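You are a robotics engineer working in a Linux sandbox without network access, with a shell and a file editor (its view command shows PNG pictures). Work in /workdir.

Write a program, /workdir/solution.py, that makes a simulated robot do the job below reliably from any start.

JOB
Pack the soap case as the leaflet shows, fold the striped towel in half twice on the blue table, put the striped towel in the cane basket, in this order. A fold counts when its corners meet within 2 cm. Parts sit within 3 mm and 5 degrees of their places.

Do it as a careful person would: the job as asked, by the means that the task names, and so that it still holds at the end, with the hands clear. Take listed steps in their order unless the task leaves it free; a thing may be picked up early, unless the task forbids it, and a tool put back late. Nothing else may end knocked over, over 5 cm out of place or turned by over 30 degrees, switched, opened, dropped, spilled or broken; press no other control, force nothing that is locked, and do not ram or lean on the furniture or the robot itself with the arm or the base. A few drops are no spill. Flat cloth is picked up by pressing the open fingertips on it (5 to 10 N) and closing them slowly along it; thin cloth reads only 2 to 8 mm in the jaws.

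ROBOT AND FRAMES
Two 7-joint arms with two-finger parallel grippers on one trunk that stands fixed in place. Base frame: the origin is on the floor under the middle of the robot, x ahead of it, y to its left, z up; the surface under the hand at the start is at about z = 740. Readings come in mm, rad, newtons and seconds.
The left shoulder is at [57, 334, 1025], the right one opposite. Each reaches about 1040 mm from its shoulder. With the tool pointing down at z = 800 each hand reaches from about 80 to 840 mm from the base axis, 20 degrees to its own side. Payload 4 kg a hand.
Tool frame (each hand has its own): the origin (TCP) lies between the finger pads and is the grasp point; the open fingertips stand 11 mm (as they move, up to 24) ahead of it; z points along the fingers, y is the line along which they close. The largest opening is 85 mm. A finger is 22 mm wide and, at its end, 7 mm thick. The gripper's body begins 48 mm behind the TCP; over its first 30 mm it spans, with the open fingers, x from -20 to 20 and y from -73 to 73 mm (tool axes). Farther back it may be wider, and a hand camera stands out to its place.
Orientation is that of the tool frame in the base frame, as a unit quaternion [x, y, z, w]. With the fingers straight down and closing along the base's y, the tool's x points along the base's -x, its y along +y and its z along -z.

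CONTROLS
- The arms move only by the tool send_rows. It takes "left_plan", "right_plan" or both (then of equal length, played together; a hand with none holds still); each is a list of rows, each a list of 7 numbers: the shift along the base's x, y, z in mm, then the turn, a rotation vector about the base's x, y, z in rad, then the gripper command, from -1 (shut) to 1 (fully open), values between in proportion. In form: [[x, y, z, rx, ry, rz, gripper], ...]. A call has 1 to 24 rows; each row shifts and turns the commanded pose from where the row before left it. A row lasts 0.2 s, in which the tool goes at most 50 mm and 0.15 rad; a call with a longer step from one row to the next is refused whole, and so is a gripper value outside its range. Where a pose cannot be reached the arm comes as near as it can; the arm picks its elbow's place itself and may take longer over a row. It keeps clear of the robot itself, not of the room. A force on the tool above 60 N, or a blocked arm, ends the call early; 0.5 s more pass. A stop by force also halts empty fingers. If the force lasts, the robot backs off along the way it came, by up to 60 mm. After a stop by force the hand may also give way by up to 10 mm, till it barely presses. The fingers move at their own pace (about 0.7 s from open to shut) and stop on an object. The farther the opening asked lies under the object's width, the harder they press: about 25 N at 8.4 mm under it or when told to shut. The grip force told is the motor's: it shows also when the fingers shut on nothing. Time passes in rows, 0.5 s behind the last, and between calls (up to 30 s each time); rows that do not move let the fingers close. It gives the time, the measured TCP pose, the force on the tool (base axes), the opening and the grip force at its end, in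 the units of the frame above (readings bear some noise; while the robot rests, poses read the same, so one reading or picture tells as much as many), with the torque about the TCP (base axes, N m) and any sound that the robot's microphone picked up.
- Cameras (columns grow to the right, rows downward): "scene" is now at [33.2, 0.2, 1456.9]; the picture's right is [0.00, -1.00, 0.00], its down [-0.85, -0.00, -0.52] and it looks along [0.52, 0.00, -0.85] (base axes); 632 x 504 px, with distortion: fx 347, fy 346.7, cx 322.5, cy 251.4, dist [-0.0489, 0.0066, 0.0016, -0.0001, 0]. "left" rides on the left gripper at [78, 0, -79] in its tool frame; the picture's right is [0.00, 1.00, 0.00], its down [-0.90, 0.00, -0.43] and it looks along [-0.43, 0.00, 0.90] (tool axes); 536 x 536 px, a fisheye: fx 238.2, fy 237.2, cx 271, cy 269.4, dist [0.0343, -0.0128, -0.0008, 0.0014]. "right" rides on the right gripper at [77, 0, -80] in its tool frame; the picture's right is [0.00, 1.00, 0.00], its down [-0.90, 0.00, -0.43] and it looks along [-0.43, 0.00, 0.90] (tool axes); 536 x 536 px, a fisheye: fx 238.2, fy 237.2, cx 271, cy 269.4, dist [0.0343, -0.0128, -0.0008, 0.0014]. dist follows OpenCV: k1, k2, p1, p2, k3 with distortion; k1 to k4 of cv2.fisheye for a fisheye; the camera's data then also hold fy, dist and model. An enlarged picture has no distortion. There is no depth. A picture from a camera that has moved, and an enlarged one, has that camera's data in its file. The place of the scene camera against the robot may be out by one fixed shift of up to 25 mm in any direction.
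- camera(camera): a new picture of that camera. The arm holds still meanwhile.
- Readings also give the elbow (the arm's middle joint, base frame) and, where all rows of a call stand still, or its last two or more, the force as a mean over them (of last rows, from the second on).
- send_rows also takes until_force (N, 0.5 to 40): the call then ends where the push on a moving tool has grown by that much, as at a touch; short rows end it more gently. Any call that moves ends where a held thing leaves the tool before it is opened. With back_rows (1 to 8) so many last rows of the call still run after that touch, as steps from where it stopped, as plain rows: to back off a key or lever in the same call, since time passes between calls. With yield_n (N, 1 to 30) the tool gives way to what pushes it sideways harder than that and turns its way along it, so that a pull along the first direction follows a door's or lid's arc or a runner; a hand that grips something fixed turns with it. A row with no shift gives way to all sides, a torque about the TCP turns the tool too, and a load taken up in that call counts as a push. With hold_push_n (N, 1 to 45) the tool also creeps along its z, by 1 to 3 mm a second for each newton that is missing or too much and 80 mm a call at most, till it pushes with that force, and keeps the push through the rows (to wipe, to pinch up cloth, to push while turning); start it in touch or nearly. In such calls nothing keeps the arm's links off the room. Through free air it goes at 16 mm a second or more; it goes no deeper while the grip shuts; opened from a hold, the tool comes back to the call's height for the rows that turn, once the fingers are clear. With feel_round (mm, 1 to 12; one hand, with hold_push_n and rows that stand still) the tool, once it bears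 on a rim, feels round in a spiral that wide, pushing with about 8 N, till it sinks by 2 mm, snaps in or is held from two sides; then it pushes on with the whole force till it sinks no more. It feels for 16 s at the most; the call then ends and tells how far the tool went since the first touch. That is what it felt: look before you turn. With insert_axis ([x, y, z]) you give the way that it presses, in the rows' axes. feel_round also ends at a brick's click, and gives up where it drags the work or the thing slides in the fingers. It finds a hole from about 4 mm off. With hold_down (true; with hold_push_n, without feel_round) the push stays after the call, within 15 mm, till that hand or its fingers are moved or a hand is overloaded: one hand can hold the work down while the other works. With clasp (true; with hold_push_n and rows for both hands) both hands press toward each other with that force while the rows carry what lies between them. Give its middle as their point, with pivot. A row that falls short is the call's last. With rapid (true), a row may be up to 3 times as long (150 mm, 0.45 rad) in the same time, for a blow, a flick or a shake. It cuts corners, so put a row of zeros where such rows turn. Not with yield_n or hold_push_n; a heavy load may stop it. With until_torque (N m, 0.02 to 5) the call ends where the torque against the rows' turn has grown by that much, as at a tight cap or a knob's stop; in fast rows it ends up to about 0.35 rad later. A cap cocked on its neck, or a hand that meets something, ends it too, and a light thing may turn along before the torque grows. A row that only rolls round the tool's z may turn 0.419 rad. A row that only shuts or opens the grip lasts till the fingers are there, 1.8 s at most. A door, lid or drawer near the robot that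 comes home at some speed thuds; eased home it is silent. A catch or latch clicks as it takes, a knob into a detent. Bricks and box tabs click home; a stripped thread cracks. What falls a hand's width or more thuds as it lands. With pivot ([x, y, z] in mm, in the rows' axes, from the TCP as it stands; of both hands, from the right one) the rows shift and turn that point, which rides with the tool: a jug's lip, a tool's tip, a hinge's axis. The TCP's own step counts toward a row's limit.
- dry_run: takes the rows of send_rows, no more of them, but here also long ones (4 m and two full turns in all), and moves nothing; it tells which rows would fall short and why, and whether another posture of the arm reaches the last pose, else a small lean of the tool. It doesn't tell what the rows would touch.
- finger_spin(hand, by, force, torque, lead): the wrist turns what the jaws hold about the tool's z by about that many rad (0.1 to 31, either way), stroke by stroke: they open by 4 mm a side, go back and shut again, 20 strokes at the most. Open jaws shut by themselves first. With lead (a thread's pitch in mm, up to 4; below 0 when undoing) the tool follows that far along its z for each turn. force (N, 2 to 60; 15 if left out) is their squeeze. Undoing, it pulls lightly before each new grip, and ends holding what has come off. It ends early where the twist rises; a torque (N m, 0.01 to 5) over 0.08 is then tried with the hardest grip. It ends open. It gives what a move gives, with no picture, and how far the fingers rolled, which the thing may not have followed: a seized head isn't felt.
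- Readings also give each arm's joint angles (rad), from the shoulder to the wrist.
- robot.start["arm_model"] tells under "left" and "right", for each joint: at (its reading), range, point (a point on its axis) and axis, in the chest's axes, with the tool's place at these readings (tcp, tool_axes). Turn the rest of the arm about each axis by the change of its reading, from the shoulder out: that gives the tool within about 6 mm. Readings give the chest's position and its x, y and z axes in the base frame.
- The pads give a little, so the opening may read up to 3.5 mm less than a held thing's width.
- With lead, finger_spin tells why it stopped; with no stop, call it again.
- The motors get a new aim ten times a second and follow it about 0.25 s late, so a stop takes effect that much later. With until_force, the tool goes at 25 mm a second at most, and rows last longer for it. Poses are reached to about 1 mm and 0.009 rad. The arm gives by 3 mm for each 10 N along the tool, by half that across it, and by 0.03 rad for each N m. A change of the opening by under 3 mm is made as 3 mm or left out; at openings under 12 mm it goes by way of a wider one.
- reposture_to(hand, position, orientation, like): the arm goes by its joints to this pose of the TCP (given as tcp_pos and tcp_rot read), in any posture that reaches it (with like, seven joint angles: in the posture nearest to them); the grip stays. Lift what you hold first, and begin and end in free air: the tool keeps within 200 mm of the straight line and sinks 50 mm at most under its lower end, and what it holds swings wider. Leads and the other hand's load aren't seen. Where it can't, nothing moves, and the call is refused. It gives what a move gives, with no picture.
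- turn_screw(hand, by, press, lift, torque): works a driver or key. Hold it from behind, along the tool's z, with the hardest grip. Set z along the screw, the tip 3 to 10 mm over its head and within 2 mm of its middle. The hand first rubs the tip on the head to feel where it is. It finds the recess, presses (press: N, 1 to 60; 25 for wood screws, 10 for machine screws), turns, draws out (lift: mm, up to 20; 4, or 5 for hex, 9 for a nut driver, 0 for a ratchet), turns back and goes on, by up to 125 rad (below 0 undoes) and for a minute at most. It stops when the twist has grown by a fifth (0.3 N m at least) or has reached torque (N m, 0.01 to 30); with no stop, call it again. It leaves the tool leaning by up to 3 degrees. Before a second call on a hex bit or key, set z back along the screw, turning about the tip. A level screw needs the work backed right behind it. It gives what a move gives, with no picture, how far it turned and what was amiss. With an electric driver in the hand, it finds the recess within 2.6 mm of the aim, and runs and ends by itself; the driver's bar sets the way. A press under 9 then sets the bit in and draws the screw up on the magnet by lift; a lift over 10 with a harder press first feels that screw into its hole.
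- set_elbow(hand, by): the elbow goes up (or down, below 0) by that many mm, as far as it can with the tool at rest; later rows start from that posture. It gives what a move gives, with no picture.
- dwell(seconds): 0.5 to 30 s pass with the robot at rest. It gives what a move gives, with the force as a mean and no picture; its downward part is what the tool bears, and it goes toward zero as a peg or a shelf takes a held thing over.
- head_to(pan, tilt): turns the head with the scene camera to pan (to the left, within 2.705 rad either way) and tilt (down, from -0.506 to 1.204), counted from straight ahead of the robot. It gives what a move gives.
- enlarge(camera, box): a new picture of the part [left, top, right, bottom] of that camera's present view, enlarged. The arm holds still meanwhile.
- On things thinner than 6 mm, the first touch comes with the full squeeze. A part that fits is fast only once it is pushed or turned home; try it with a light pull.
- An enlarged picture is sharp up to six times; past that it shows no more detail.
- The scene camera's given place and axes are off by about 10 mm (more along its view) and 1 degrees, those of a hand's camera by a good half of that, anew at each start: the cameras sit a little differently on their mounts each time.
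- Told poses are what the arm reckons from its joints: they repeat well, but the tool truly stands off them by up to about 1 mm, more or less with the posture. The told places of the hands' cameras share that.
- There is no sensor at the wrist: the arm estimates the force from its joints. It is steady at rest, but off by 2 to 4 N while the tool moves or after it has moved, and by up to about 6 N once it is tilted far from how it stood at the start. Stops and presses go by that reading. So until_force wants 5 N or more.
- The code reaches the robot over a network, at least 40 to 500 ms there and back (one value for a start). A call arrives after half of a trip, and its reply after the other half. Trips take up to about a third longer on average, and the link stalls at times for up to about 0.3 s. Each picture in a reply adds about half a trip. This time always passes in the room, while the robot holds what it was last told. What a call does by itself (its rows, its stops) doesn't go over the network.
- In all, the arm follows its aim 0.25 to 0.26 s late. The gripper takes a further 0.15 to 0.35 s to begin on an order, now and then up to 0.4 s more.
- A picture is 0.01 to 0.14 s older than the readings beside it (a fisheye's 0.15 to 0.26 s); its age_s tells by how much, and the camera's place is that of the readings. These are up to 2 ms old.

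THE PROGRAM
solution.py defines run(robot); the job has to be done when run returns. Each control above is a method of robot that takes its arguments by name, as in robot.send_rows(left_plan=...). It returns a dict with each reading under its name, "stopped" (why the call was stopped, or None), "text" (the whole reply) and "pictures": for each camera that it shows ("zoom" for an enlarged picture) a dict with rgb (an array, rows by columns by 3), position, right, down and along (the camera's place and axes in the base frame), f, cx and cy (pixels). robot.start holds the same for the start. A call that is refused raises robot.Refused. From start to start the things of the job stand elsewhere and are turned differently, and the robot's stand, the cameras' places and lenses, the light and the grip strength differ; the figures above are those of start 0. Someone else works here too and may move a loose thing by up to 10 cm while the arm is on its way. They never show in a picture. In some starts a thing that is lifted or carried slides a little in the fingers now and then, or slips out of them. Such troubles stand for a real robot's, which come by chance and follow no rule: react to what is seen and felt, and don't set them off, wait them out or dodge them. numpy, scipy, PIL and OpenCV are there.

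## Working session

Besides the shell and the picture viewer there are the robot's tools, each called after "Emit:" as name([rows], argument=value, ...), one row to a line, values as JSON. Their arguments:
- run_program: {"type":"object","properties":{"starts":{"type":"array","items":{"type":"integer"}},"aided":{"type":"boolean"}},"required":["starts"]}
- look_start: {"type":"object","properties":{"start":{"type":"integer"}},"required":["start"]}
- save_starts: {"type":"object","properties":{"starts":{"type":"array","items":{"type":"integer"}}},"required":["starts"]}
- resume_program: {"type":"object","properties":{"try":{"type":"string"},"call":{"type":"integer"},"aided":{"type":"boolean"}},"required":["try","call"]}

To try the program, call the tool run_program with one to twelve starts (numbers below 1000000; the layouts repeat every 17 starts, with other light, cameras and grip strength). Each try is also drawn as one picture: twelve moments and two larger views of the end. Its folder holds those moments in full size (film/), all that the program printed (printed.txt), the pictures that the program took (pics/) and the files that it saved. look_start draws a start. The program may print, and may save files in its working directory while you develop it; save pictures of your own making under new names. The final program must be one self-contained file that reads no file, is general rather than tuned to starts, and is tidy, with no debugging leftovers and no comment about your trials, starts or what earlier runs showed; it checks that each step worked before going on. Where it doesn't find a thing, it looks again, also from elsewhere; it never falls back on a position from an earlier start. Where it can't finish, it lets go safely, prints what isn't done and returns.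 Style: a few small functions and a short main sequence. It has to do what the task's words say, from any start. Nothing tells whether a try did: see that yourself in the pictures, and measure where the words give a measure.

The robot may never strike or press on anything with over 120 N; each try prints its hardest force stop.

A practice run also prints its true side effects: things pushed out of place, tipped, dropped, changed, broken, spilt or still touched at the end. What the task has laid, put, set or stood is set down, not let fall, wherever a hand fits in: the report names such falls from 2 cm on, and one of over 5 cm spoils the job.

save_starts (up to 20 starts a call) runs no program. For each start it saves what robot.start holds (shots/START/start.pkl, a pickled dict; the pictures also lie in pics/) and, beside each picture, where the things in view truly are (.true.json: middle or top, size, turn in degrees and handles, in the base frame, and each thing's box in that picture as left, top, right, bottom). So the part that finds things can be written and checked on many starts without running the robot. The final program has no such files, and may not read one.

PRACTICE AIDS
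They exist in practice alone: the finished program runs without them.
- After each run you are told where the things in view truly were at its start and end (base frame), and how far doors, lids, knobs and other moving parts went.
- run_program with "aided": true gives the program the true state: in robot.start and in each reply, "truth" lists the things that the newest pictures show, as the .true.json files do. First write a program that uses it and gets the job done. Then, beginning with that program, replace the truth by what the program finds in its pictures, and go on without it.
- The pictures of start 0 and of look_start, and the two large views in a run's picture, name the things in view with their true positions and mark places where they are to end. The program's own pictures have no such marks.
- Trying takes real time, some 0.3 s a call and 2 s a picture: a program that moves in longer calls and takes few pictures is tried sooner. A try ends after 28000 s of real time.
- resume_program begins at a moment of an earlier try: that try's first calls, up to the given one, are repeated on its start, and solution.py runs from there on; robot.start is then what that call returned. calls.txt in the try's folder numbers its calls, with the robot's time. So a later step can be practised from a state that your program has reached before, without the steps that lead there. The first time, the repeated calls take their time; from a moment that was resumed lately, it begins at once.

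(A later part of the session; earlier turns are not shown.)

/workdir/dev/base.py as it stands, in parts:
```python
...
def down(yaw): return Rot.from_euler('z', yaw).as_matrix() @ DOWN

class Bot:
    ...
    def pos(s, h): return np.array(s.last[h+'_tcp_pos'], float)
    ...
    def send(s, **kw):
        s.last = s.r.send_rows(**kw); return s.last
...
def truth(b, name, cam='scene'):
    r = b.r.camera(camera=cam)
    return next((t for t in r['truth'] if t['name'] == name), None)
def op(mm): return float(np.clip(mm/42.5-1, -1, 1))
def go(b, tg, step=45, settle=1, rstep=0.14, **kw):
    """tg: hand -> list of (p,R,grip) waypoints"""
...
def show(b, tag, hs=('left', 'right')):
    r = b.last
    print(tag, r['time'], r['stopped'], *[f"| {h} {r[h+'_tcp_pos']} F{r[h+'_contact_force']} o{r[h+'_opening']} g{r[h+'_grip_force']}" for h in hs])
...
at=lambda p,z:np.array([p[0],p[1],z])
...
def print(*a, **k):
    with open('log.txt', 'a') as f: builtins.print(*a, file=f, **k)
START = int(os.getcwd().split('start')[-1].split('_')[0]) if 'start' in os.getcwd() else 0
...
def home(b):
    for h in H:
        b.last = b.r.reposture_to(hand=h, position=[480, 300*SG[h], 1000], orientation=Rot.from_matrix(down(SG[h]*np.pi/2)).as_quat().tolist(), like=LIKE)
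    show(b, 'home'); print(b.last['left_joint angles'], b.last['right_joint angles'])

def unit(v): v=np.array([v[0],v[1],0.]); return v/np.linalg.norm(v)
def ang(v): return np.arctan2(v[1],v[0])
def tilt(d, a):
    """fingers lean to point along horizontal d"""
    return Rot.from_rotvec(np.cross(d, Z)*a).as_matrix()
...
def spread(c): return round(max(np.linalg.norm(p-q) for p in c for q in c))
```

View /workdir/start0/pics/000_scene.png

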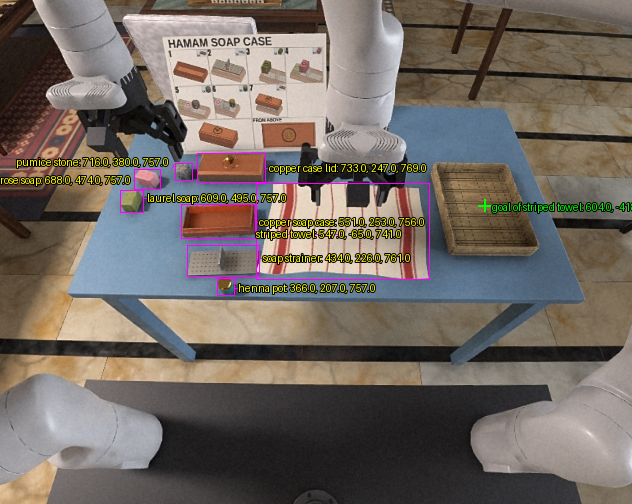

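```bash
cd /workdir && pip list 2>/dev/null | head -40; python3 - <<'E'
import json,glob,numpy as np
for s in range(17):
    f=glob.glob(f'shots/{s}/pics/*scene*.true.json')[0]
    T=json.load(open(f)); T=T if isinstance(T,list) else T.get('things',T)
    t=[x for x in T if 'towel' in x['name']][0]; b=[x for x in T if 'basket' in x['name']][0]; tb=[x for x in T if 'table' in x['name']][0]
    c=np.array(t['own_corners'])[:,:2]; nl,nr,fr,fl=c
    ey=(nl+fl-nr-fr);ey=ey/np.linalg.norm(ey);ex=np.array([ey[1],-ey[0]])
    print(s,'c',c.mean(0).round(),'yaw',round(np.degrees(np.arctan2(ex[1],ex[0]))),'L side',((fl-nl)@ex).round(),((fl-nl)@ey).round(),'R side',((fr-nr)@ex).round(),((fr-nr)@ey).round(),'near',((nl-nr)@ey).round(),'far',((fl-fr)@ey).round(),'basket',b['top'][:2],b['yaw'],'table',tb['top'][:2])
print(t)
E
cat runs/011_start16/log.txt; ls runs/011_start16 runs/011_start16/pics
```

```text
0 c [544. -63.] yaw -1 L side 276.0 -9.0 R side 277.0 -10.0 near 400.0 far 401.0 basket [604.0, -418.0] -89.0 table [700.0, -20.0]
1 c [592. -64.] yaw 8 L side 277.0 -11.0 R side 277.0 -11.0 near 401.0 far 401.0 basket [542.0, -417.0] -85.0 table [700.0, -20.0]
2 c [ 595. -116.] yaw 2 L side 277.0 -10.0 R side 278.0 -10.0 near 401.0 far 401.0 basket [655.0, -466.0] -81.0 table [750.0, -70.0]
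3 c [649.  -3.] yaw 2 L side 277.0 -11.0 R side 278.0 -10.0 near 401.0 far 400.0 basket [573.0, -345.0] -84.0 table [750.0, 30.0]
4 c [ 616. -108.] yaw 3 L side 277.0 -10.0 R side 277.0 -10.0 near 402.0 far 402.0 basket [683.0, -460.0] -87.0 table [750.0, -70.0]
5 c [ 531. -144.] yaw 6 L side 275.0 -12.0 R side 277.0 -11.0 near 401.0 far 400.0 basket [624.0, -521.0] -67.0 table [700.0, -120.0]
6 c [559. -66.] yaw 4 L side 278.0 -11.0 R side 277.0 -11.0 near 401.0 far 401.0 basket [618.0, -430.0] -64.0 table [700.0, -20.0]
7 c [596.   4.] yaw 5 L side 277.0 -11.0 R side 277.0 -11.0 near 401.0 far 401.0 basket [680.0, -337.0] -94.0 table [750.0, 30.0]
8 c [ 555. -148.] yaw 7 L side 277.0 -11.0 R side 278.0 -11.0 near 401.0 far 401.0 basket [581.0, -533.0] -73.0 table [700.0, -120.0]
9 c [ 644. -116.] yaw 2 L side 277.0 -11.0 R side 277.0 -11.0 near 401.0 far 401.0 basket [635.0, -458.0] -76.0 table [750.0, -70.0]
10 c [ 596. -109.] yaw -1 L side 277.0 -11.0 R side 277.0 -11.0 near 401.0 far 401.0 basket [562.0, -476.0] -104.0 table [700.0, -70.0]
11 c [574. -67.] yaw 5 L side 275.0 -13.0 R side 276.0 -11.0 near 402.0 far 400.0 basket [614.0, -440.0] -117.0 table [700.0, -20.0]
12 c [600. -60.] yaw 7 L side 277.0 -10.0 R side 277.0 -10.0 near 401.0 far 401.0 basket [653.0, -432.0] -103.0 table [700.0, -20.0]
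13 c [590. -14.] yaw 6 L side 276.0 -11.0 R side 277.0 -10.0 near 401.0 far 400.0 basket [562.0, -390.0] -71.0 table [700.0, 30.0]
14 c [594. -41.] yaw 1 L side 277.0 -11.0 R side 277.0 -11.0 near 401.0 far 401.0 basket [732.0, -415.0] -101.0 table [750.0, -20.0]
15 c [648. -51.] yaw 2 L side 277.0 -11.0 R side 277.0 -10.0 near 401.0 far 400.0 basket [651.0, -405.0] -101.0 table [750.0, -20.0]
16 c [582. -67.] yaw 0 L side 277.0 -12.0 R side 277.0 -10.0 near 402.0 far 400.0 basket [577.0, -427.0] -91.0 table [700.0, -20.0]
{'name': 'striped towel', 'centre': [587.0, -70.0, 741.0], 'corners': [[445.0, 140.0, 741.0], [443.0, -262.0, 741.0], [720.0, -273.0, 741.0], [722.0, 127.0, 741.0]], 'top_z': 742.0, 'own_corners': [[445.0, 140.0, 741.0], [443.0, -262.0, 741.0], [720.0, -273.0, 741.0], [722.0, 127.0, 741.0]], 'lies_open': 1.0, 'box': [254, 192, 421, 284]}
home 10.2 None | left [480.0, 299.5, 1000.2] F[-0.5, 1.5, 2.7] o85.2 g0.0 | right [479.9, -300.6, 1000.3] F[0.4, 0.8, 1.7] o85.2 g0.1
[-0.349, 0.374, -0.586, 1.618, 0.218, 1.218, 1.288] [-0.358, 0.368, -0.588, 1.625, 0.213, 1.21, 1.299]
touch 15.3 None | left [583.0, 106.0, 760.0] F[0.2, 2.9, 3.5] o60.4 g0.4 | right [581.8, -238.1, 762.0] F[1.9, -1.2, 1.0] o60.0 g0.1
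pinch 22.1 None | left [583.9, 105.6, 765.1] F[-0.8, 1.5, 7.0] o2.4 g29.2 | right [583.3, -238.5, 765.9] F[-0.2, -0.8, 6.7] o1.9 g32.3
lift 25.1 None | left [570.2, 106.0, 910.8] F[-0.7, 1.9, 0.5] o2.4 g29.5 | right [567.8, -239.8, 910.7] F[0.3, -0.9, 0.0] o1.9 g33.0
   corners [[570, 140, 767], [562, -260, 766], [572, -273, 766], [576, 128, 766]] top 903.0 open 0.09
laid 30.1 None | left [403.1, 107.1, 772.5] F[0.9, 1.5, 0.6] o2.4 g28.7 | right [401.3, -238.5, 771.6] F[-0.3, 0.5, -0.9] o1.9 g32.9
   corners [[529, 140, 741], [527, -260, 741], [530, -273, 742], [532, 128, 743]] top 765.0 open 0.53
   corners [[529, 140, 741], [527, -260, 741], [530, -273, 742], [532, 128, 743]] top 757.0 open 0.54
touch 48.5 None | left [415.0, -66.2, 762.4] F[-0.2, 0.6, 1.8] o60.4 g0.1 | right [507.4, -66.4, 761.4] F[1.8, -0.6, 7.2] o60.8 g1.2
pinch 58.2 None | left [416.1, -66.2, 766.3] F[1.0, 3.3, 7.1] o7.6 g11.5 | right [508.1, -65.9, 766.9] F[1.3, -2.0, 7.0] o9.6 g29.3
lift 62.9 None | left [414.7, 70.4, 971.9] F[-0.2, 3.4, -0.4] o3.1 g33.2 | right [508.0, 68.5, 971.5] F[-0.5, 0.9, 0.6] o7.9 g23.2
   corners [[515, 85, 757], [506, 67, 760], [542, 72, 772], [530, 92, 782]] top 971.0 open 0.08
laid 68.2 None | left [413.8, -168.9, 775.1] F[0.2, 3.4, 9.4] o4.0 g33.0 | right [508.2, -168.5, 772.4] F[0.5, 1.5, 3.1] o7.6 g22.8
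   corners [[516, 24, 741], [510, 14, 741], [548, -4, 741], [530, 4, 744]] top 779.0 open 0.26
   corners [[512, 24, 741], [507, 14, 741], [547, -5, 741], [528, 4, 744]] top 772.0 open 0.29
SPREAD 45
touch 84.3 None | right [461.1, -23.1, 762.6] F[-0.4, -0.8, 3.7] o60.0 g0.1
pinch 94.0 None | right [461.2, -21.5, 768.1] F[0.7, 0.6, 7.2] o6.8 g3.3
   corners [[573, -266, 964], [528, -151, 743], [565, -141, 741], [563, -260, 988]] top 1009.0 open 0.24
laid 104.0 None | right [569.6, -315.4, 1003.0] F[1.2, -1.5, 0.5] o2.4 g32.9
   corners [[573, -266, 963], [528, -151, 743], [565, -141, 741], [563, -259, 986]] top 1008.0 open 0.24
   corners [[581, -222, 751], [529, -151, 743], [566, -141, 741], [582, -248, 763]] top 822.0 open 0.25
SPREAD 112
real 365.6401665210724
runs/011_start16:
calls.txt
film
film.png
log.txt
pics
printed.txt
solution.py

runs/011_start16/pics:
000_left.json
000_left.png
000_right.json
000_right.png
000_scene.json
000_scene.png
010_scene.json
010_scene.png
011_right.json
011_right.png
013_scene.json
013_scene.png
014_right.json
014_right.png
018_scene.json
018_scene.png
019_right.json
019_right.png
026_right.json
026_right.png
028_scene.json
028_scene.png
029_right.json
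029_right.png
031_scene.json
031_scene.png
032_right.json
032_right.png
036_scene.json
036_scene.png
037_right.json
037_right.png
044_right.json
044_right.png
049_scene.json
049_scene.png
050_right.json
050_right.png
052_scene.json
052_scene.png
053_right.json
053_right.png
056_scene.json
056_scene.png
057_right.json
057_right.png
```

```bash
cd /workdir && cat dev/mont.py && cd runs/011_start16/pics && python3 ../../../dev/mont.py /workdir/my/a.png 3 0.8 019_right.png 026_right.png 029_right.png 032_right.png 037_right.png 044_right.png; ls ../film
```

```text
import sys,glob
from PIL import Image, ImageDraw
def mont(fs,out,cols=3,scale=1.0):
    ims=[Image.open(f).convert('RGB') for f in fs]
    w=int(max(i.width for i in ims)*scale); h=int(max(i.height for i in ims)*scale)
    rows=(len(ims)+cols-1)//cols
    M=Image.new('RGB',(w*cols,h*rows))
    for k,(i,f) in enumerate(zip(ims,fs)):
        i=i.resize((int(i.width*scale),int(i.height*scale)),Image.LANCZOS)
        ImageDraw.Draw(i).text((3,3),'/'.join(f.split('/')[-3:]).replace('pics/',''),fill=(255,255,0))
        M.paste(i,(w*(k%cols),h*(k//cols)))
    M.save(out)
if __name__=='__main__':
    out,cols,scale=sys.argv[1],int(sys.argv[2]),float(sys.argv[3])
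    mont(sys.argv[4:],out,cols,scale)
00_0s.png
01_13s.png
02_25s.png
03_30s.png
04_40s.png
05_58s.png
06_69s.png
07_75s.png
08_94s.png
09_100s.png
10_104s.png
11_110s.png
```

View /workdir/my/a.png

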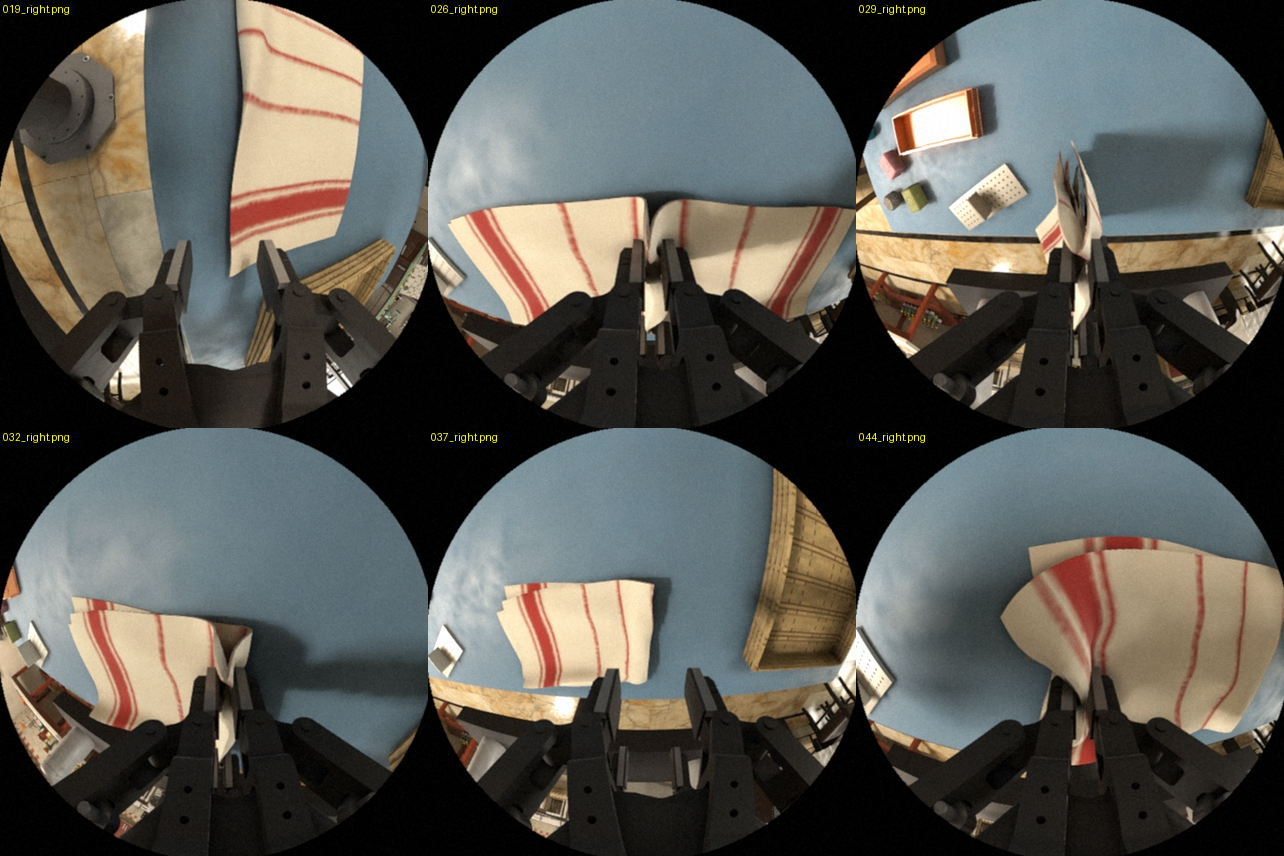

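View /workdir/runs/011_start16/film.png

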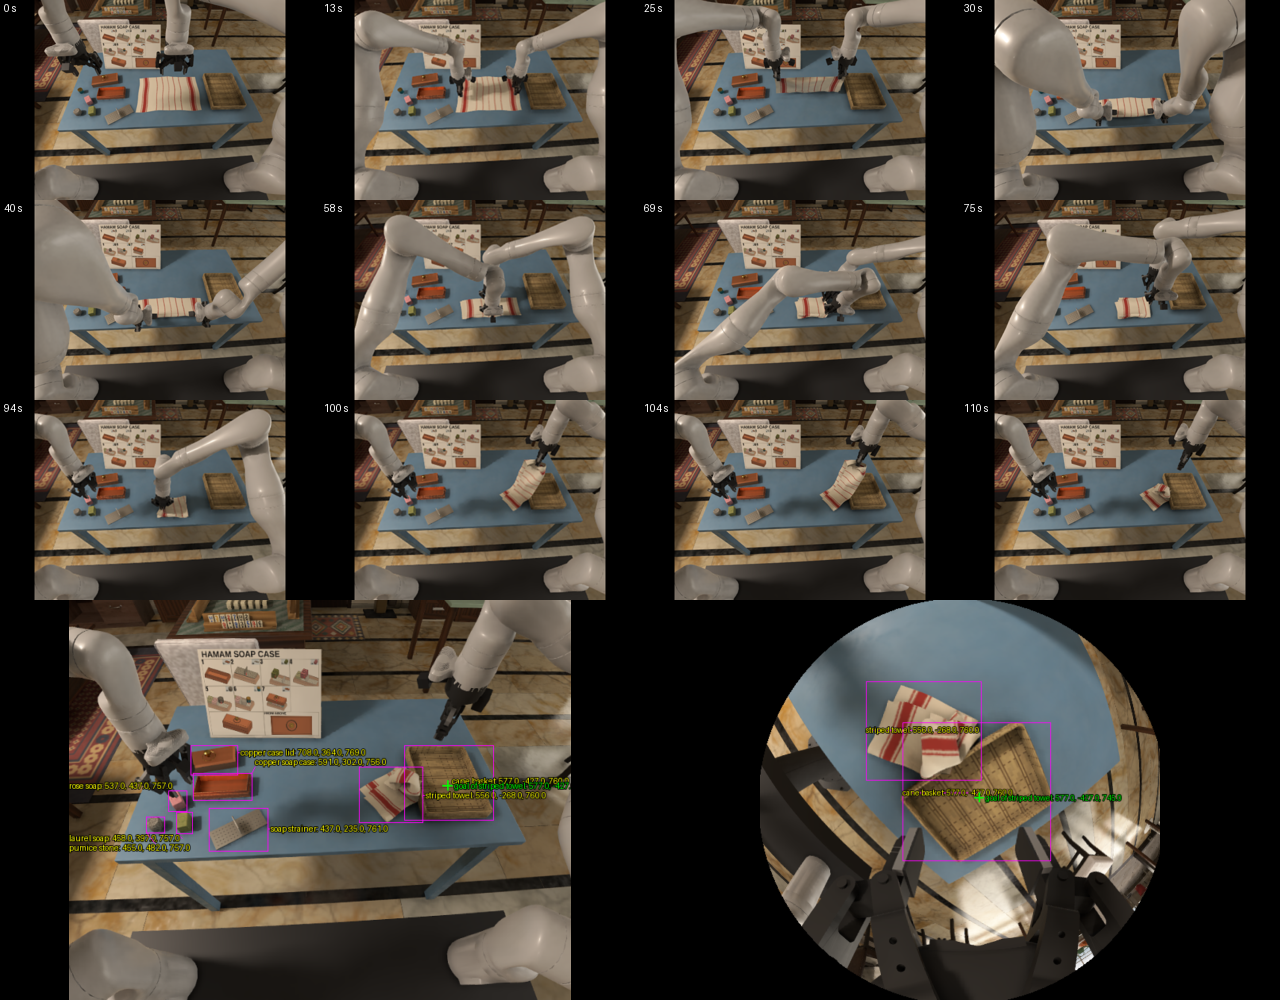

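```bash
cd /workdir && cat >> dev/base.py <<'E'
def arrive(b, hs, want, tag):
    for h in hs:
        e = np.linalg.norm(b.pos(h)-want[h])
        if e > 6: print('   SHORT', tag, h, round(e), b.last[h+'_joint angles'], b.last['text'][:200].replace('\n', ' '))
def go2(b, tg, tag='', **kw):
    r = go(b, tg, **kw)
    if r['stopped'] and 'left the tool' in r['stopped']:
        r = go(b, {h: [tg[h][-1]] for h in tg}, **kw)
    w = {h: [p for p, _, _ in tg[h] if p is not None] for h in tg}
    arrive(b, [h for h in w if w[h]], {h: w[h][-1] for h in w if w[h]}, tag)
    return r
def tipto(P, z, R, k=22): return at(P, z)-R[:, 2]*k
def cs(b, tag, pic=None):
    t = truth(b, 'striped towel'); c = np.array(t['own_corners'])
    print('  ', tag, c.astype(int).tolist(), 'top', t['top_z'], 'open', t['lies_open'], 'spread', spread(c))
    if pic: b.r.camera(camera=pic)
    return c
def hover(b, P, R, o, z=752):
    go2(b, {h: [(tipto(P[h], 830, R[h]), R[h], op(o[h] if isinstance(o, dict) else o)), (tipto(P[h], z[h] if isinstance(z, dict) else z, R[h]), None, None)] for h in P}, 'hover')
def press_close(b, hs, o, F=7, n=10):
    b.send(**{h+'_plan': [[0]*6+[op(o)]]*8 for h in hs}, hold_push_n=F)
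    b.send(**{h+'_plan': [[0]*6+[op(x)] for x in list(np.linspace(o, 0, n))+[0, 0]] for h in hs}, hold_push_n=F)
    for h in hs: b.grip[h] = -1
    show(b, 'pinch', hs)
def lift(b, P, R, L, shift=np.zeros(3), z0=740):
    go2(b, {h: [(b.pos(h)+Z*30, None, None)] for h in P}, 'lift0', step=15, settle=0)
    go2(b, {h: [(tipto(P[h], z0+L+5, R[h], 24), R[h], None)] for h in P}, 'lift', step=20, settle=2)
    if np.linalg.norm(shift) > 0:
        go2(b, {h: [(tipto(P[h]+shift, z0+L+5, R[h], 24), R[h], None)] for h in P}, 'shift', step=20, settle=3)
    show(b, 'hang', list(P)); return {h: P[h]+shift for h in P}
def lay2(b, P, R, d, L, lean=0.35, over=1.15, zend=749, rel=40, z0=740):
    hs = list(P); top = z0+L+5
    def pose(h, s):
        Q = tilt(-d, lean*s) @ R[h]
        return tipto(P[h]+d*L*over*s, top+(zend-top)*s, Q, 24), Q, None
    go2(b, {h: [pose(h, s) for s in np.linspace(0, 1, 9)[1:]] for h in hs}, 'lay', step=25)
    cs(b, 'laid')
    go(b, {h: [(None, None, op(rel))] for h in hs}, settle=3)
    go2(b, {h: [(b.pos(h)+d*30+Z*15, None, None), (b.pos(h)+d*10+Z*130, R[h], None)] for h in hs}, 'up', step=25)
E
cat > dev/e1.py <<'E'
def run(robot):
    b=Bot(robot); home(b); V=START//17%12
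    T={t['name']:t for t in robot.start['truth']}; c=cs(b,'start')
    nl,nr,fr,fl=c
    ey=unit(nl+fl-nr-fr);ex=np.cross(ey,Z);yaw=ang(ex);C=c.mean(0)
    R={'left':down(yaw),'right':down(yaw-np.pi)}
    P={'left':C-ex*110+ey*2,'right':C+ex*110-ey*2}
    go(b,{'left':[(at(P['left']+ey*150,900),down(yaw+.7),None)],'right':[(at(P['right']-ey*150,900),down(yaw-2.4),None)]})
    hover(b,P,R,60); press_close(b,H,60)
    P=lift(b,P,R,200,ey*110); cs(b,'hang1')
    lay2(b,P,R,-ey,200); c=cs(b,'FOLD1','right')
    # fold edge is on the right
    hem=c.mean(0); M=hem-ey*98
    R={'left':tilt(-ey,.08)@down(yaw+np.pi/2),'right':tilt(ey,.08)@down(yaw-np.pi/2)}
    P={'left':hem-ey*28,'right':hem-ey*172}
    go(b,{'left':[(at(hem+ey*80-ex*60,900),down(yaw+.8),None),(at(P['left']+ey*30,880),R['left'],None)],'right':[(at(hem-ey*280+ex*60,900),down(yaw-2.3),None),(at(P['right']-ey*30,880),R['right'],None)]})
    v=V%6; print('V',V)
    if v<3:
        o,F=[(60,7),(48,7),(60,22)][v]
        hover(b,P,R,o); press_close(b,H,o,F)
    else:
        up,z,o2=[(0,0,60),(30,745,70),(60,750,70)][v-3]
        hover(b,P,R,{'left':o2,'right':70},{'left':800,'right':752}); press_close(b,['right'],70)
        if up: go2(b,{'right':[(b.pos('right')+Z*up,None,None)]},step=10)
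        cs(b,'ridge','left')
        if v==3:
            go2(b,{'left':[(tipto(P['left'],752,R['left']),None,None)]}); press_close(b,['left'],o2,2)
        else:
            go2(b,{'left':[(tipto(P['left'],z,R['left'],24),None,None)]},step=15)
            b.send(left_plan=[[0]*6+[op(x)] for x in list(np.linspace(o2,0,6))+[0,0]]); b.grip['left']=-1; show(b,'grab')
    robot.camera(camera='left')
    P=lift(b,P,R,139,ex*30); cs(b,'hang2','left')
    lay2(b,P,R,-ex,139); c=cs(b,'FOLD2','left')
    go(b,{'left':[([450,330,950],down(1.3),None)]})
    K=c.mean(0); tied=K-ex*132-ey*195
    if V<6: A=tied+ey*100+ex*8; Y=yaw-np.pi; o=70
    else: A=tied+ey*38+ex*8; Y=yaw-np.pi; o=70
    go(b,{'right':[(at(A,880),down(yaw-2.3),None)]})
    P={'right':A};R={'right':down(Y)}
    hover(b,P,R,o); press_close(b,['right'],o); robot.camera(camera='right')
    L=130 if V<6 else 205
    P=lift(b,P,R,L,ex*120); cs(b,'hang3','right')
    d=-ex if V<6 else unit(-ex*130-ey*160)
    lay2(b,P,R,d,L,lean=.3,rel=60,zend=752); cs(b,'MOVED','right')
E
cat dev/base.py dev/e1.py > solution.py; python3 -c "import ast;ast.parse(open('solution.py').read())"; python3 -c "print([16+17*k for k in range(12,24)])"
```

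```text
[220, 237, 254, 271, 288, 305, 322, 339, 356, 373, 390, 407]
```

Emit:
run_program(starts=[220,237,254,271,288,305,322,339,356,373,390,407], aided=true)

```text
start 220: the program ran to its end; ended at 105 s after 50 calls; force stops 0; side effects: none; picture: runs/012_start220/film.png
truly, at the start (base frame, mm): copper soap case middle [591.0, 302.0, 756.0], turned -89.0 degrees; soap strainer middle [437.0, 235.0, 761.0], turned 119.0 degrees; laurel soap middle [458.0, 397.0, 757.0], turned 101.0 degrees; rose soap middle [537.0, 437.0, 757.0], turned 123.0 degrees; pumice stone middle [455.0, 482.0, 757.0], turned 86.0 degrees; henna pot middle [618.0, 509.0, 757.0], turned -173.0 degrees; copper case lid middle [708.0, 364.0, 769.0], turned -80.0 degrees; striped towel middle [587.0, -70.0, 741.0], its own corners [[445.0, 140.0, 741.0], [443.0, -262.0, 741.0], [720.0, -273.0, 741.0], [722.0, 127.0, 741.0]], 100% lying open; blue table top [700.0, -20.0, 740.0], turned -90.0 degrees; hamam basket top [577.0, -427.0, 745.0], turned -91.0 degrees; leaflet middle [920.0, 177.0, 873.0], turned -94.0 degrees
truly, at the end (base frame, mm): copper soap case middle [591.0, 302.0, 756.0], turned -89.0 degrees; soap strainer middle [437.0, 235.0, 761.0], turned 119.0 degrees; laurel soap middle [458.0, 397.0, 757.0], turned 101.0 degrees; rose soap middle [537.0, 437.0, 757.0], turned 123.0 degrees; pumice stone middle [455.0, 482.0, 757.0], turned 86.0 degrees; copper case lid middle [708.0, 364.0, 769.0], turned -80.0 degrees; striped towel middle [503.0, 15.0, 761.0], its own corners [[534.0, 55.0, 741.0], [533.0, -18.0, 752.0], [555.0, -66.0, 741.0], [595.0, 89.0, 745.0]], 18% lying open; blue table top [700.0, -20.0, 740.0], turned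 -90.0 degrees; hamam basket top [577.0, -427.0, 745.0], turned -91.0 degrees; cane basket middle [577.0, -427.0, 760.0], turned -91.0 degrees

start 237: the program ran to its end; ended at 95 s after 50 calls; force stops 1, the hardest at 61 N; side effects: none; picture: runs/012_start237/film.png
truly, at the start (base frame, mm): copper soap case middle [591.0, 302.0, 756.0], turned -89.0 degrees; soap strainer middle [437.0, 235.0, 761.0], turned 119.0 degrees; laurel soap middle [458.0, 397.0, 757.0], turned 101.0 degrees; rose soap middle [537.0, 437.0, 757.0], turned 123.0 degrees; pumice stone middle [455.0, 482.0, 757.0], turned 86.0 degrees; henna pot middle [618.0, 509.0, 757.0], turned -173.0 degrees; copper case lid middle [708.0, 364.0, 769.0], turned -80.0 degrees; striped towel middle [587.0, -70.0, 741.0], its own corners [[445.0, 140.0, 741.0], [443.0, -262.0, 741.0], [720.0, -273.0, 741.0], [722.0, 127.0, 741.0]], 100% lying open; blue table top [700.0, -20.0, 740.0], turned -90.0 degrees; hamam basket top [577.0, -427.0, 745.0], turned -91.0 degrees; cane basket middle [577.0, -427.0, 760.0], turned -91.0 degrees
truly, at the end (base frame, mm): copper soap case middle [591.0, 302.0, 756.0], turned -89.0 degrees; soap strainer middle [437.0, 235.0, 761.0], turned 119.0 degrees; laurel soap middle [458.0, 397.0, 757.0], turned 101.0 degrees; rose soap middle [537.0, 437.0, 757.0], turned 123.0 degrees; pumice stone middle [455.0, 482.0, 757.0], turned 86.0 degrees; copper case lid middle [708.0, 364.0, 769.0], turned -80.0 degrees; striped towel middle [606.0, -23.0, 773.0], its own corners [[484.0, 60.0, 748.0], [556.0, -116.0, 741.0], [589.0, -93.0, 741.0], [651.0, -33.0, 741.0]], 22% lying open; blue table top [700.0, -20.0, 740.0], turned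 -90.0 degrees; hamam basket top [577.0, -427.0, 745.0], turned -91.0 degrees; cane basket middle [577.0, -427.0, 760.0], turned -91.0 degrees

start 254: the program ran to its end; ended at 97 s after 50 calls; force stops 0; side effects: none; picture: runs/012_start254/film.png
truly, at the start (base frame, mm): copper soap case middle [591.0, 302.0, 756.0], turned -89.0 degrees; soap strainer middle [437.0, 235.0, 761.0], turned 119.0 degrees; laurel soap middle [458.0, 396.0, 757.0], turned 101.0 degrees; rose soap middle [537.0, 437.0, 757.0], turned 122.0 degrees; pumice stone middle [455.0, 482.0, 757.0], turned 86.0 degrees; henna pot middle [618.0, 509.0, 757.0], turned -173.0 degrees; copper case lid middle [708.0, 363.0, 769.0], turned -80.0 degrees; striped towel middle [586.0, -70.0, 741.0], its own corners [[445.0, 139.0, 741.0], [443.0, -262.0, 741.0], [720.0, -274.0, 741.0], [722.0, 127.0, 741.0]], 100% lying open; blue table top [700.0, -20.0, 740.0], turned -90.0 degrees; hamam basket top [576.0, -428.0, 745.0], turned -91.0 degrees
truly, at the end (base frame, mm): copper soap case middle [591.0, 302.0, 756.0], turned -89.0 degrees; soap strainer middle [437.0, 235.0, 761.0], turned 119.0 degrees; laurel soap middle [458.0, 396.0, 757.0], turned 101.0 degrees; rose soap middle [537.0, 437.0, 757.0], turned 122.0 degrees; pumice stone middle [455.0, 482.0, 757.0], turned 86.0 degrees; copper case lid middle [708.0, 363.0, 769.0], turned -80.0 degrees; striped towel middle [492.0, 11.0, 753.0], its own corners [[488.0, 34.0, 743.0], [529.0, 21.0, 741.0], [574.0, -7.0, 741.0], [626.0, 51.0, 741.0]], 29% lying open; blue table top [700.0, -20.0, 740.0], turned -90.0 degrees; hamam basket top [576.0, -428.0, 745.0], turned -91.0 degrees; cane basket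 middle [576.0, -428.0, 760.0], turned -91.0 degrees

start 271: the program ran to its end; ended at 95 s after 55 calls; force stops 1, the hardest at 60 N; side effects: none; picture: runs/012_start271/film.png
truly, at the start (base frame, mm): copper soap case middle [591.0, 302.0, 756.0], turned -89.0 degrees; soap strainer middle [437.0, 235.0, 761.0], turned 119.0 degrees; laurel soap middle [458.0, 396.0, 757.0], turned 101.0 degrees; rose soap middle [537.0, 437.0, 757.0], turned 122.0 degrees; pumice stone middle [455.0, 482.0, 757.0], turned 86.0 degrees; henna pot middle [618.0, 509.0, 757.0], turned -173.0 degrees; copper case lid middle [708.0, 363.0, 769.0], turned -80.0 degrees; striped towel middle [586.0, -70.0, 741.0], its own corners [[445.0, 139.0, 741.0], [443.0, -262.0, 741.0], [720.0, -274.0, 741.0], [722.0, 127.0, 741.0]], 100% lying open; blue table top [700.0, -20.0, 740.0], turned -90.0 degrees; hamam basket top [576.0, -428.0, 745.0], turned -91.0 degrees
truly, at the end (base frame, mm): copper soap case middle [591.0, 302.0, 756.0], turned -89.0 degrees; soap strainer middle [437.0, 235.0, 761.0], turned 119.0 degrees; laurel soap middle [458.0, 396.0, 757.0], turned 101.0 degrees; rose soap middle [537.0, 437.0, 757.0], turned 122.0 degrees; pumice stone middle [455.0, 482.0, 757.0], turned 86.0 degrees; copper case lid middle [708.0, 363.0, 769.0], turned -80.0 degrees; striped towel middle [596.0, 19.0, 750.0], its own corners [[456.0, 51.0, 741.0], [463.0, -28.0, 741.0], [734.0, -46.0, 741.0], [725.0, 22.0, 741.0]], 30% lying open; blue table top [700.0, -20.0, 740.0], turned -90.0 degrees; hamam basket top [576.0, -428.0, 745.0], turned -91.0 degrees; cane basket middle [576.0, -428.0, 760.0], turned -91.0 degrees

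start 288: the program ran to its end; ended at 103 s after 55 calls; force stops 0; side effects: none; picture: runs/012_start288/film.png
truly, at the start (base frame, mm): copper soap case middle [591.0, 302.0, 756.0], turned -89.0 degrees; soap strainer middle [437.0, 235.0, 761.0], turned 119.0 degrees; laurel soap middle [458.0, 396.0, 757.0], turned 101.0 degrees; rose soap middle [537.0, 437.0, 757.0], turned 122.0 degrees; pumice stone middle [455.0, 482.0, 757.0], turned 86.0 degrees; henna pot middle [618.0, 509.0, 757.0], turned -173.0 degrees; copper case lid middle [708.0, 363.0, 769.0], turned -80.0 degrees; striped towel middle [586.0, -70.0, 741.0], its own corners [[445.0, 139.0, 741.0], [443.0, -262.0, 741.0], [720.0, -274.0, 741.0], [722.0, 127.0, 741.0]], 100% lying open; blue table top [700.0, -20.0, 740.0], turned -90.0 degrees; hamam basket top [576.0, -428.0, 745.0], turned -91.0 degrees
truly, at the end (base frame, mm): copper soap case middle [591.0, 302.0, 756.0], turned -89.0 degrees; soap strainer middle [437.0, 235.0, 761.0], turned 119.0 degrees; laurel soap middle [458.0, 396.0, 757.0], turned 101.0 degrees; rose soap middle [537.0, 437.0, 757.0], turned 122.0 degrees; pumice stone middle [455.0, 482.0, 757.0], turned 86.0 degrees; copper case lid middle [708.0, 363.0, 769.0], turned -80.0 degrees; striped towel middle [597.0, -56.0, 753.0], its own corners [[452.0, -26.0, 741.0], [569.0, -146.0, 741.0], [727.0, -89.0, 741.0], [721.0, 21.0, 741.0]], 32% lying open; blue table top [700.0, -20.0, 740.0], turned -90.0 degrees; hamam basket top [576.0, -428.0, 745.0], turned -91.0 degrees; cane basket middle [576.0, -428.0, 760.0], turned -91.0 degrees

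start 305: the program ran to its end; ended at 125 s after 55 calls; force stops 0; side effects: none; picture: runs/012_start305/film.png
truly, at the start (base frame, mm): copper soap case middle [591.0, 302.0, 756.0], turned -89.0 degrees; soap strainer middle [437.0, 235.0, 761.0], turned 119.0 degrees; laurel soap middle [458.0, 396.0, 757.0], turned 101.0 degrees; rose soap middle [537.0, 437.0, 757.0], turned 122.0 degrees; pumice stone middle [455.0, 482.0, 757.0], turned 86.0 degrees; henna pot middle [618.0, 509.0, 757.0], turned -173.0 degrees; copper case lid middle [708.0, 363.0, 769.0], turned -80.0 degrees; striped towel middle [586.0, -70.0, 741.0], its own corners [[445.0, 139.0, 741.0], [443.0, -262.0, 741.0], [720.0, -274.0, 741.0], [722.0, 127.0, 741.0]], 100% lying open; blue table top [700.0, -20.0, 740.0], turned -90.0 degrees; hamam basket top [576.0, -428.0, 745.0], turned -91.0 degrees
truly, at the end (base frame, mm): copper soap case middle [591.0, 302.0, 756.0], turned -89.0 degrees; soap strainer middle [437.0, 235.0, 761.0], turned 119.0 degrees; laurel soap middle [458.0, 396.0, 757.0], turned 101.0 degrees; rose soap middle [537.0, 437.0, 757.0], turned 122.0 degrees; pumice stone middle [455.0, 482.0, 757.0], turned 86.0 degrees; copper case lid middle [708.0, 363.0, 769.0], turned -80.0 degrees; striped towel middle [479.0, -23.0, 756.0], its own corners [[519.0, -25.0, 747.0], [502.0, -71.0, 741.0], [593.0, -26.0, 741.0], [504.0, 20.0, 741.0]], 22% lying open; blue table top [700.0, -20.0, 740.0], turned -90.0 degrees; hamam basket top [576.0, -428.0, 745.0], turned -91.0 degrees; cane basket middle [576.0, -428.0, 760.0], turned -91.0 degrees

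start 322: the program ran to its end; ended at 102 s after 50 calls; force stops 0; side effects: none; picture: runs/012_start322/film.png
truly, at the start (base frame, mm): copper soap case middle [591.0, 302.0, 756.0], turned -89.0 degrees; soap strainer middle [437.0, 235.0, 761.0], turned 119.0 degrees; laurel soap middle [458.0, 397.0, 757.0], turned 101.0 degrees; rose soap middle [537.0, 437.0, 757.0], turned 123.0 degrees; pumice stone middle [455.0, 482.0, 757.0], turned 86.0 degrees; henna pot middle [618.0, 509.0, 757.0], turned -173.0 degrees; copper case lid middle [708.0, 364.0, 769.0], turned -80.0 degrees; striped towel middle [587.0, -70.0, 741.0], its own corners [[445.0, 140.0, 741.0], [443.0, -262.0, 741.0], [720.0, -273.0, 741.0], [722.0, 127.0, 741.0]], 100% lying open; blue table top [700.0, -20.0, 740.0], turned -90.0 degrees; hamam basket top [577.0, -427.0, 745.0], turned -91.0 degrees
truly, at the end (base frame, mm): copper soap case middle [591.0, 302.0, 756.0], turned -89.0 degrees; soap strainer middle [437.0, 235.0, 761.0], turned 119.0 degrees; laurel soap middle [458.0, 397.0, 757.0], turned 101.0 degrees; rose soap middle [537.0, 437.0, 757.0], turned 123.0 degrees; pumice stone middle [455.0, 482.0, 757.0], turned 86.0 degrees; henna pot middle [618.0, 509.0, 757.0], turned -173.0 degrees; copper case lid middle [708.0, 364.0, 769.0], turned -80.0 degrees; striped towel middle [599.0, -10.0, 776.0], its own corners [[537.0, 60.0, 741.0], [540.0, 33.0, 744.0], [666.0, -75.0, 741.0], [636.0, 51.0, 741.0]], 19% lying open; blue table top [700.0, -20.0, 740.0], turned -90.0 degrees; hamam basket top [582.0, -468.0, 745.0], turned -79.0 degrees; cane basket middle [582.0, -468.0, 760.0], turned -79.0 degrees

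start 339: the program ran to its end; ended at 110 s after 50 calls; force stops 0; side effects: none; picture: runs/012_start339/film.png
truly, at the start (base frame, mm): copper soap case middle [591.0, 302.0, 756.0], turned -89.0 degrees; soap strainer middle [437.0, 235.0, 761.0], turned 119.0 degrees; laurel soap middle [458.0, 396.0, 757.0], turned 101.0 degrees; rose soap middle [537.0, 437.0, 757.0], turned 122.0 degrees; pumice stone middle [455.0, 482.0, 757.0], turned 86.0 degrees; henna pot middle [618.0, 509.0, 757.0], turned -173.0 degrees; copper case lid middle [708.0, 363.0, 769.0], turned -80.0 degrees; striped towel middle [586.0, -70.0, 741.0], its own corners [[445.0, 139.0, 741.0], [443.0, -262.0, 741.0], [720.0, -274.0, 741.0], [722.0, 127.0, 741.0]], 100% lying open; blue table top [700.0, -20.0, 740.0], turned -90.0 degrees; hamam basket top [576.0, -428.0, 745.0], turned -91.0 degrees
truly, at the end (base frame, mm): copper soap case middle [591.0, 302.0, 756.0], turned -89.0 degrees; soap strainer middle [437.0, 235.0, 761.0], turned 119.0 degrees; laurel soap middle [458.0, 396.0, 757.0], turned 101.0 degrees; rose soap middle [537.0, 437.0, 757.0], turned 122.0 degrees; pumice stone middle [455.0, 482.0, 757.0], turned 86.0 degrees; henna pot middle [618.0, 509.0, 757.0], turned -173.0 degrees; copper case lid middle [708.0, 363.0, 769.0], turned -80.0 degrees; striped towel middle [631.0, 7.0, 772.0], its own corners [[614.0, 26.0, 741.0], [564.0, -1.0, 741.0], [621.0, -86.0, 741.0], [671.0, 36.0, 741.0]], 22% lying open; blue table top [700.0, -20.0, 740.0], turned -90.0 degrees; hamam basket top [551.0, -476.0, 745.0], turned -81.0 degrees; cane basket middle [551.0, -476.0, 760.0], turned -81.0 degrees

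start 356: the program ran to its end; ended at 108 s after 50 calls; force stops 0; side effects: none; picture: runs/012_start356/film.png
truly, at the start (base frame, mm): copper soap case middle [591.0, 302.0, 756.0], turned -89.0 degrees; soap strainer middle [437.0, 235.0, 761.0], turned 119.0 degrees; laurel soap middle [458.0, 396.0, 757.0], turned 101.0 degrees; rose soap middle [537.0, 437.0, 757.0], turned 122.0 degrees; pumice stone middle [455.0, 482.0, 757.0], turned 86.0 degrees; henna pot middle [618.0, 509.0, 757.0], turned -173.0 degrees; copper case lid middle [708.0, 363.0, 769.0], turned -80.0 degrees; striped towel middle [586.0, -70.0, 741.0], its own corners [[445.0, 139.0, 741.0], [443.0, -262.0, 741.0], [720.0, -274.0, 741.0], [722.0, 127.0, 741.0]], 100% lying open; blue table top [700.0, -20.0, 740.0], turned -90.0 degrees; hamam basket top [576.0, -428.0, 745.0], turned -91.0 degrees; cane basket middle [576.0, -428.0, 760.0], turned -91.0 degrees
truly, at the end (base frame, mm): copper soap case middle [591.0, 302.0, 756.0], turned -89.0 degrees; soap strainer middle [437.0, 235.0, 761.0], turned 119.0 degrees; laurel soap middle [458.0, 396.0, 757.0], turned 101.0 degrees; rose soap middle [537.0, 437.0, 757.0], turned 122.0 degrees; pumice stone middle [455.0, 482.0, 757.0], turned 86.0 degrees; copper case lid middle [708.0, 363.0, 769.0], turned -80.0 degrees; striped towel middle [502.0, 19.0, 759.0], its own corners [[565.0, 87.0, 741.0], [558.0, 12.0, 741.0], [574.0, -47.0, 743.0], [584.0, 12.0, 741.0]], 18% lying open; blue table top [700.0, -20.0, 740.0], turned -90.0 degrees; hamam basket top [576.0, -428.0, 745.0], turned -91.0 degrees; cane basket middle [576.0, -428.0, 760.0], turned -91.0 degrees

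start 373: the program ran to its end; ended at 118 s after 55 calls; force stops 1, the hardest at 61 N; side effects: none; picture: runs/012_start373/film.png
truly, at the start (base frame, mm): copper soap case middle [591.0, 302.0, 756.0], turned -89.0 degrees; soap strainer middle [437.0, 235.0, 761.0], turned 119.0 degrees; laurel soap middle [458.0, 396.0, 757.0], turned 101.0 degrees; rose soap middle [537.0, 437.0, 757.0], turned 122.0 degrees; pumice stone middle [455.0, 482.0, 757.0], turned 86.0 degrees; henna pot middle [618.0, 509.0, 757.0], turned -173.0 degrees; copper case lid middle [708.0, 363.0, 769.0], turned -80.0 degrees; striped towel middle [586.0, -70.0, 741.0], its own corners [[445.0, 139.0, 741.0], [443.0, -262.0, 741.0], [720.0, -274.0, 741.0], [722.0, 127.0, 741.0]], 100% lying open; blue table top [700.0, -20.0, 740.0], turned -90.0 degrees; hamam basket top [576.0, -428.0, 745.0], turned -91.0 degrees
truly, at the end (base frame, mm): copper soap case middle [591.0, 302.0, 756.0], turned -89.0 degrees; soap strainer middle [437.0, 235.0, 761.0], turned 119.0 degrees; laurel soap middle [458.0, 396.0, 757.0], turned 101.0 degrees; rose soap middle [537.0, 437.0, 757.0], turned 122.0 degrees; pumice stone middle [455.0, 482.0, 757.0], turned 86.0 degrees; copper case lid middle [708.0, 363.0, 769.0], turned -80.0 degrees; striped towel middle [596.0, -3.0, 751.0], its own corners [[458.0, 52.0, 741.0], [459.0, -27.0, 741.0], [731.0, -56.0, 741.0], [724.0, 24.0, 741.0]], 28% lying open; blue table top [700.0, -20.0, 740.0], turned -90.0 degrees; hamam basket top [554.0, -465.0, 745.0], turned -80.0 degrees; cane basket middle [554.0, -465.0, 760.0], turned -80.0 degrees

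start 390: the program ran to its end; ended at 104 s after 55 calls; force stops 0; side effects: none; picture: runs/012_start390/film.png
truly, at the start (base frame, mm): copper soap case middle [591.0, 302.0, 756.0], turned -89.0 degrees; soap strainer middle [437.0, 235.0, 761.0], turned 119.0 degrees; laurel soap middle [458.0, 396.0, 757.0], turned 101.0 degrees; rose soap middle [537.0, 437.0, 757.0], turned 122.0 degrees; pumice stone middle [455.0, 482.0, 757.0], turned 86.0 degrees; henna pot middle [618.0, 509.0, 757.0], turned -173.0 degrees; copper case lid middle [708.0, 363.0, 769.0], turned -80.0 degrees; striped towel middle [586.0, -70.0, 741.0], its own corners [[445.0, 139.0, 741.0], [443.0, -262.0, 741.0], [720.0, -274.0, 741.0], [722.0, 127.0, 741.0]], 100% lying open; blue table top [700.0, -20.0, 740.0], turned -90.0 degrees; hamam basket top [576.0, -428.0, 745.0], turned -91.0 degrees
truly, at the end (base frame, mm): copper soap case middle [591.0, 302.0, 756.0], turned -89.0 degrees; soap strainer middle [437.0, 235.0, 761.0], turned 119.0 degrees; laurel soap middle [458.0, 396.0, 757.0], turned 101.0 degrees; rose soap middle [537.0, 437.0, 757.0], turned 122.0 degrees; pumice stone middle [455.0, 482.0, 757.0], turned 86.0 degrees; copper case lid middle [708.0, 363.0, 769.0], turned -80.0 degrees; striped towel middle [522.0, 25.0, 749.0], its own corners [[413.0, 56.0, 741.0], [405.0, -34.0, 741.0], [679.0, -32.0, 741.0], [657.0, 39.0, 741.0]], 35% lying open; blue table top [700.0, -20.0, 740.0], turned -90.0 degrees; hamam basket top [576.0, -428.0, 745.0], turned -91.0 degrees; cane basket middle [576.0, -428.0, 760.0], turned -91.0 degrees

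start 407: the program ran to its end; ended at 101 s after 55 calls; force stops 2, the hardest at 62 N; side effects: none; picture: runs/012_start407/film.png
truly, at the start (base frame, mm): copper soap case middle [591.0, 302.0, 756.0], turned -89.0 degrees; soap strainer middle [437.0, 235.0, 761.0], turned 119.0 degrees; laurel soap middle [458.0, 396.0, 757.0], turned 101.0 degrees; rose soap middle [537.0, 437.0, 757.0], turned 122.0 degrees; pumice stone middle [455.0, 482.0, 757.0], turned 86.0 degrees; henna pot middle [618.0, 509.0, 757.0], turned -173.0 degrees; copper case lid middle [708.0, 363.0, 769.0], turned -80.0 degrees; striped towel middle [586.0, -70.0, 741.0], its own corners [[445.0, 139.0, 741.0], [443.0, -262.0, 741.0], [720.0, -274.0, 741.0], [722.0, 127.0, 741.0]], 100% lying open; blue table top [700.0, -20.0, 740.0], turned -90.0 degrees; hamam basket top [576.0, -428.0, 745.0], turned -91.0 degrees
truly, at the end (base frame, mm): copper soap case middle [591.0, 302.0, 756.0], turned -89.0 degrees; soap strainer middle [437.0, 235.0, 761.0], turned 119.0 degrees; laurel soap middle [458.0, 396.0, 757.0], turned 101.0 degrees; rose soap middle [537.0, 437.0, 757.0], turned 122.0 degrees; pumice stone middle [455.0, 482.0, 757.0], turned 86.0 degrees; copper case lid middle [708.0, 363.0, 769.0], turned -80.0 degrees; striped towel middle [567.0, 16.0, 751.0], its own corners [[442.0, -38.0, 758.0], [464.0, -22.0, 746.0], [687.0, -66.0, 741.0], [672.0, 36.0, 741.0]], 33% lying open; blue table top [700.0, -20.0, 740.0], turned -90.0 degrees; hamam basket top [577.0, -463.0, 745.0], turned -86.0 degrees; cane basket middle [577.0, -463.0, 760.0], turned -86.0 degrees
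```

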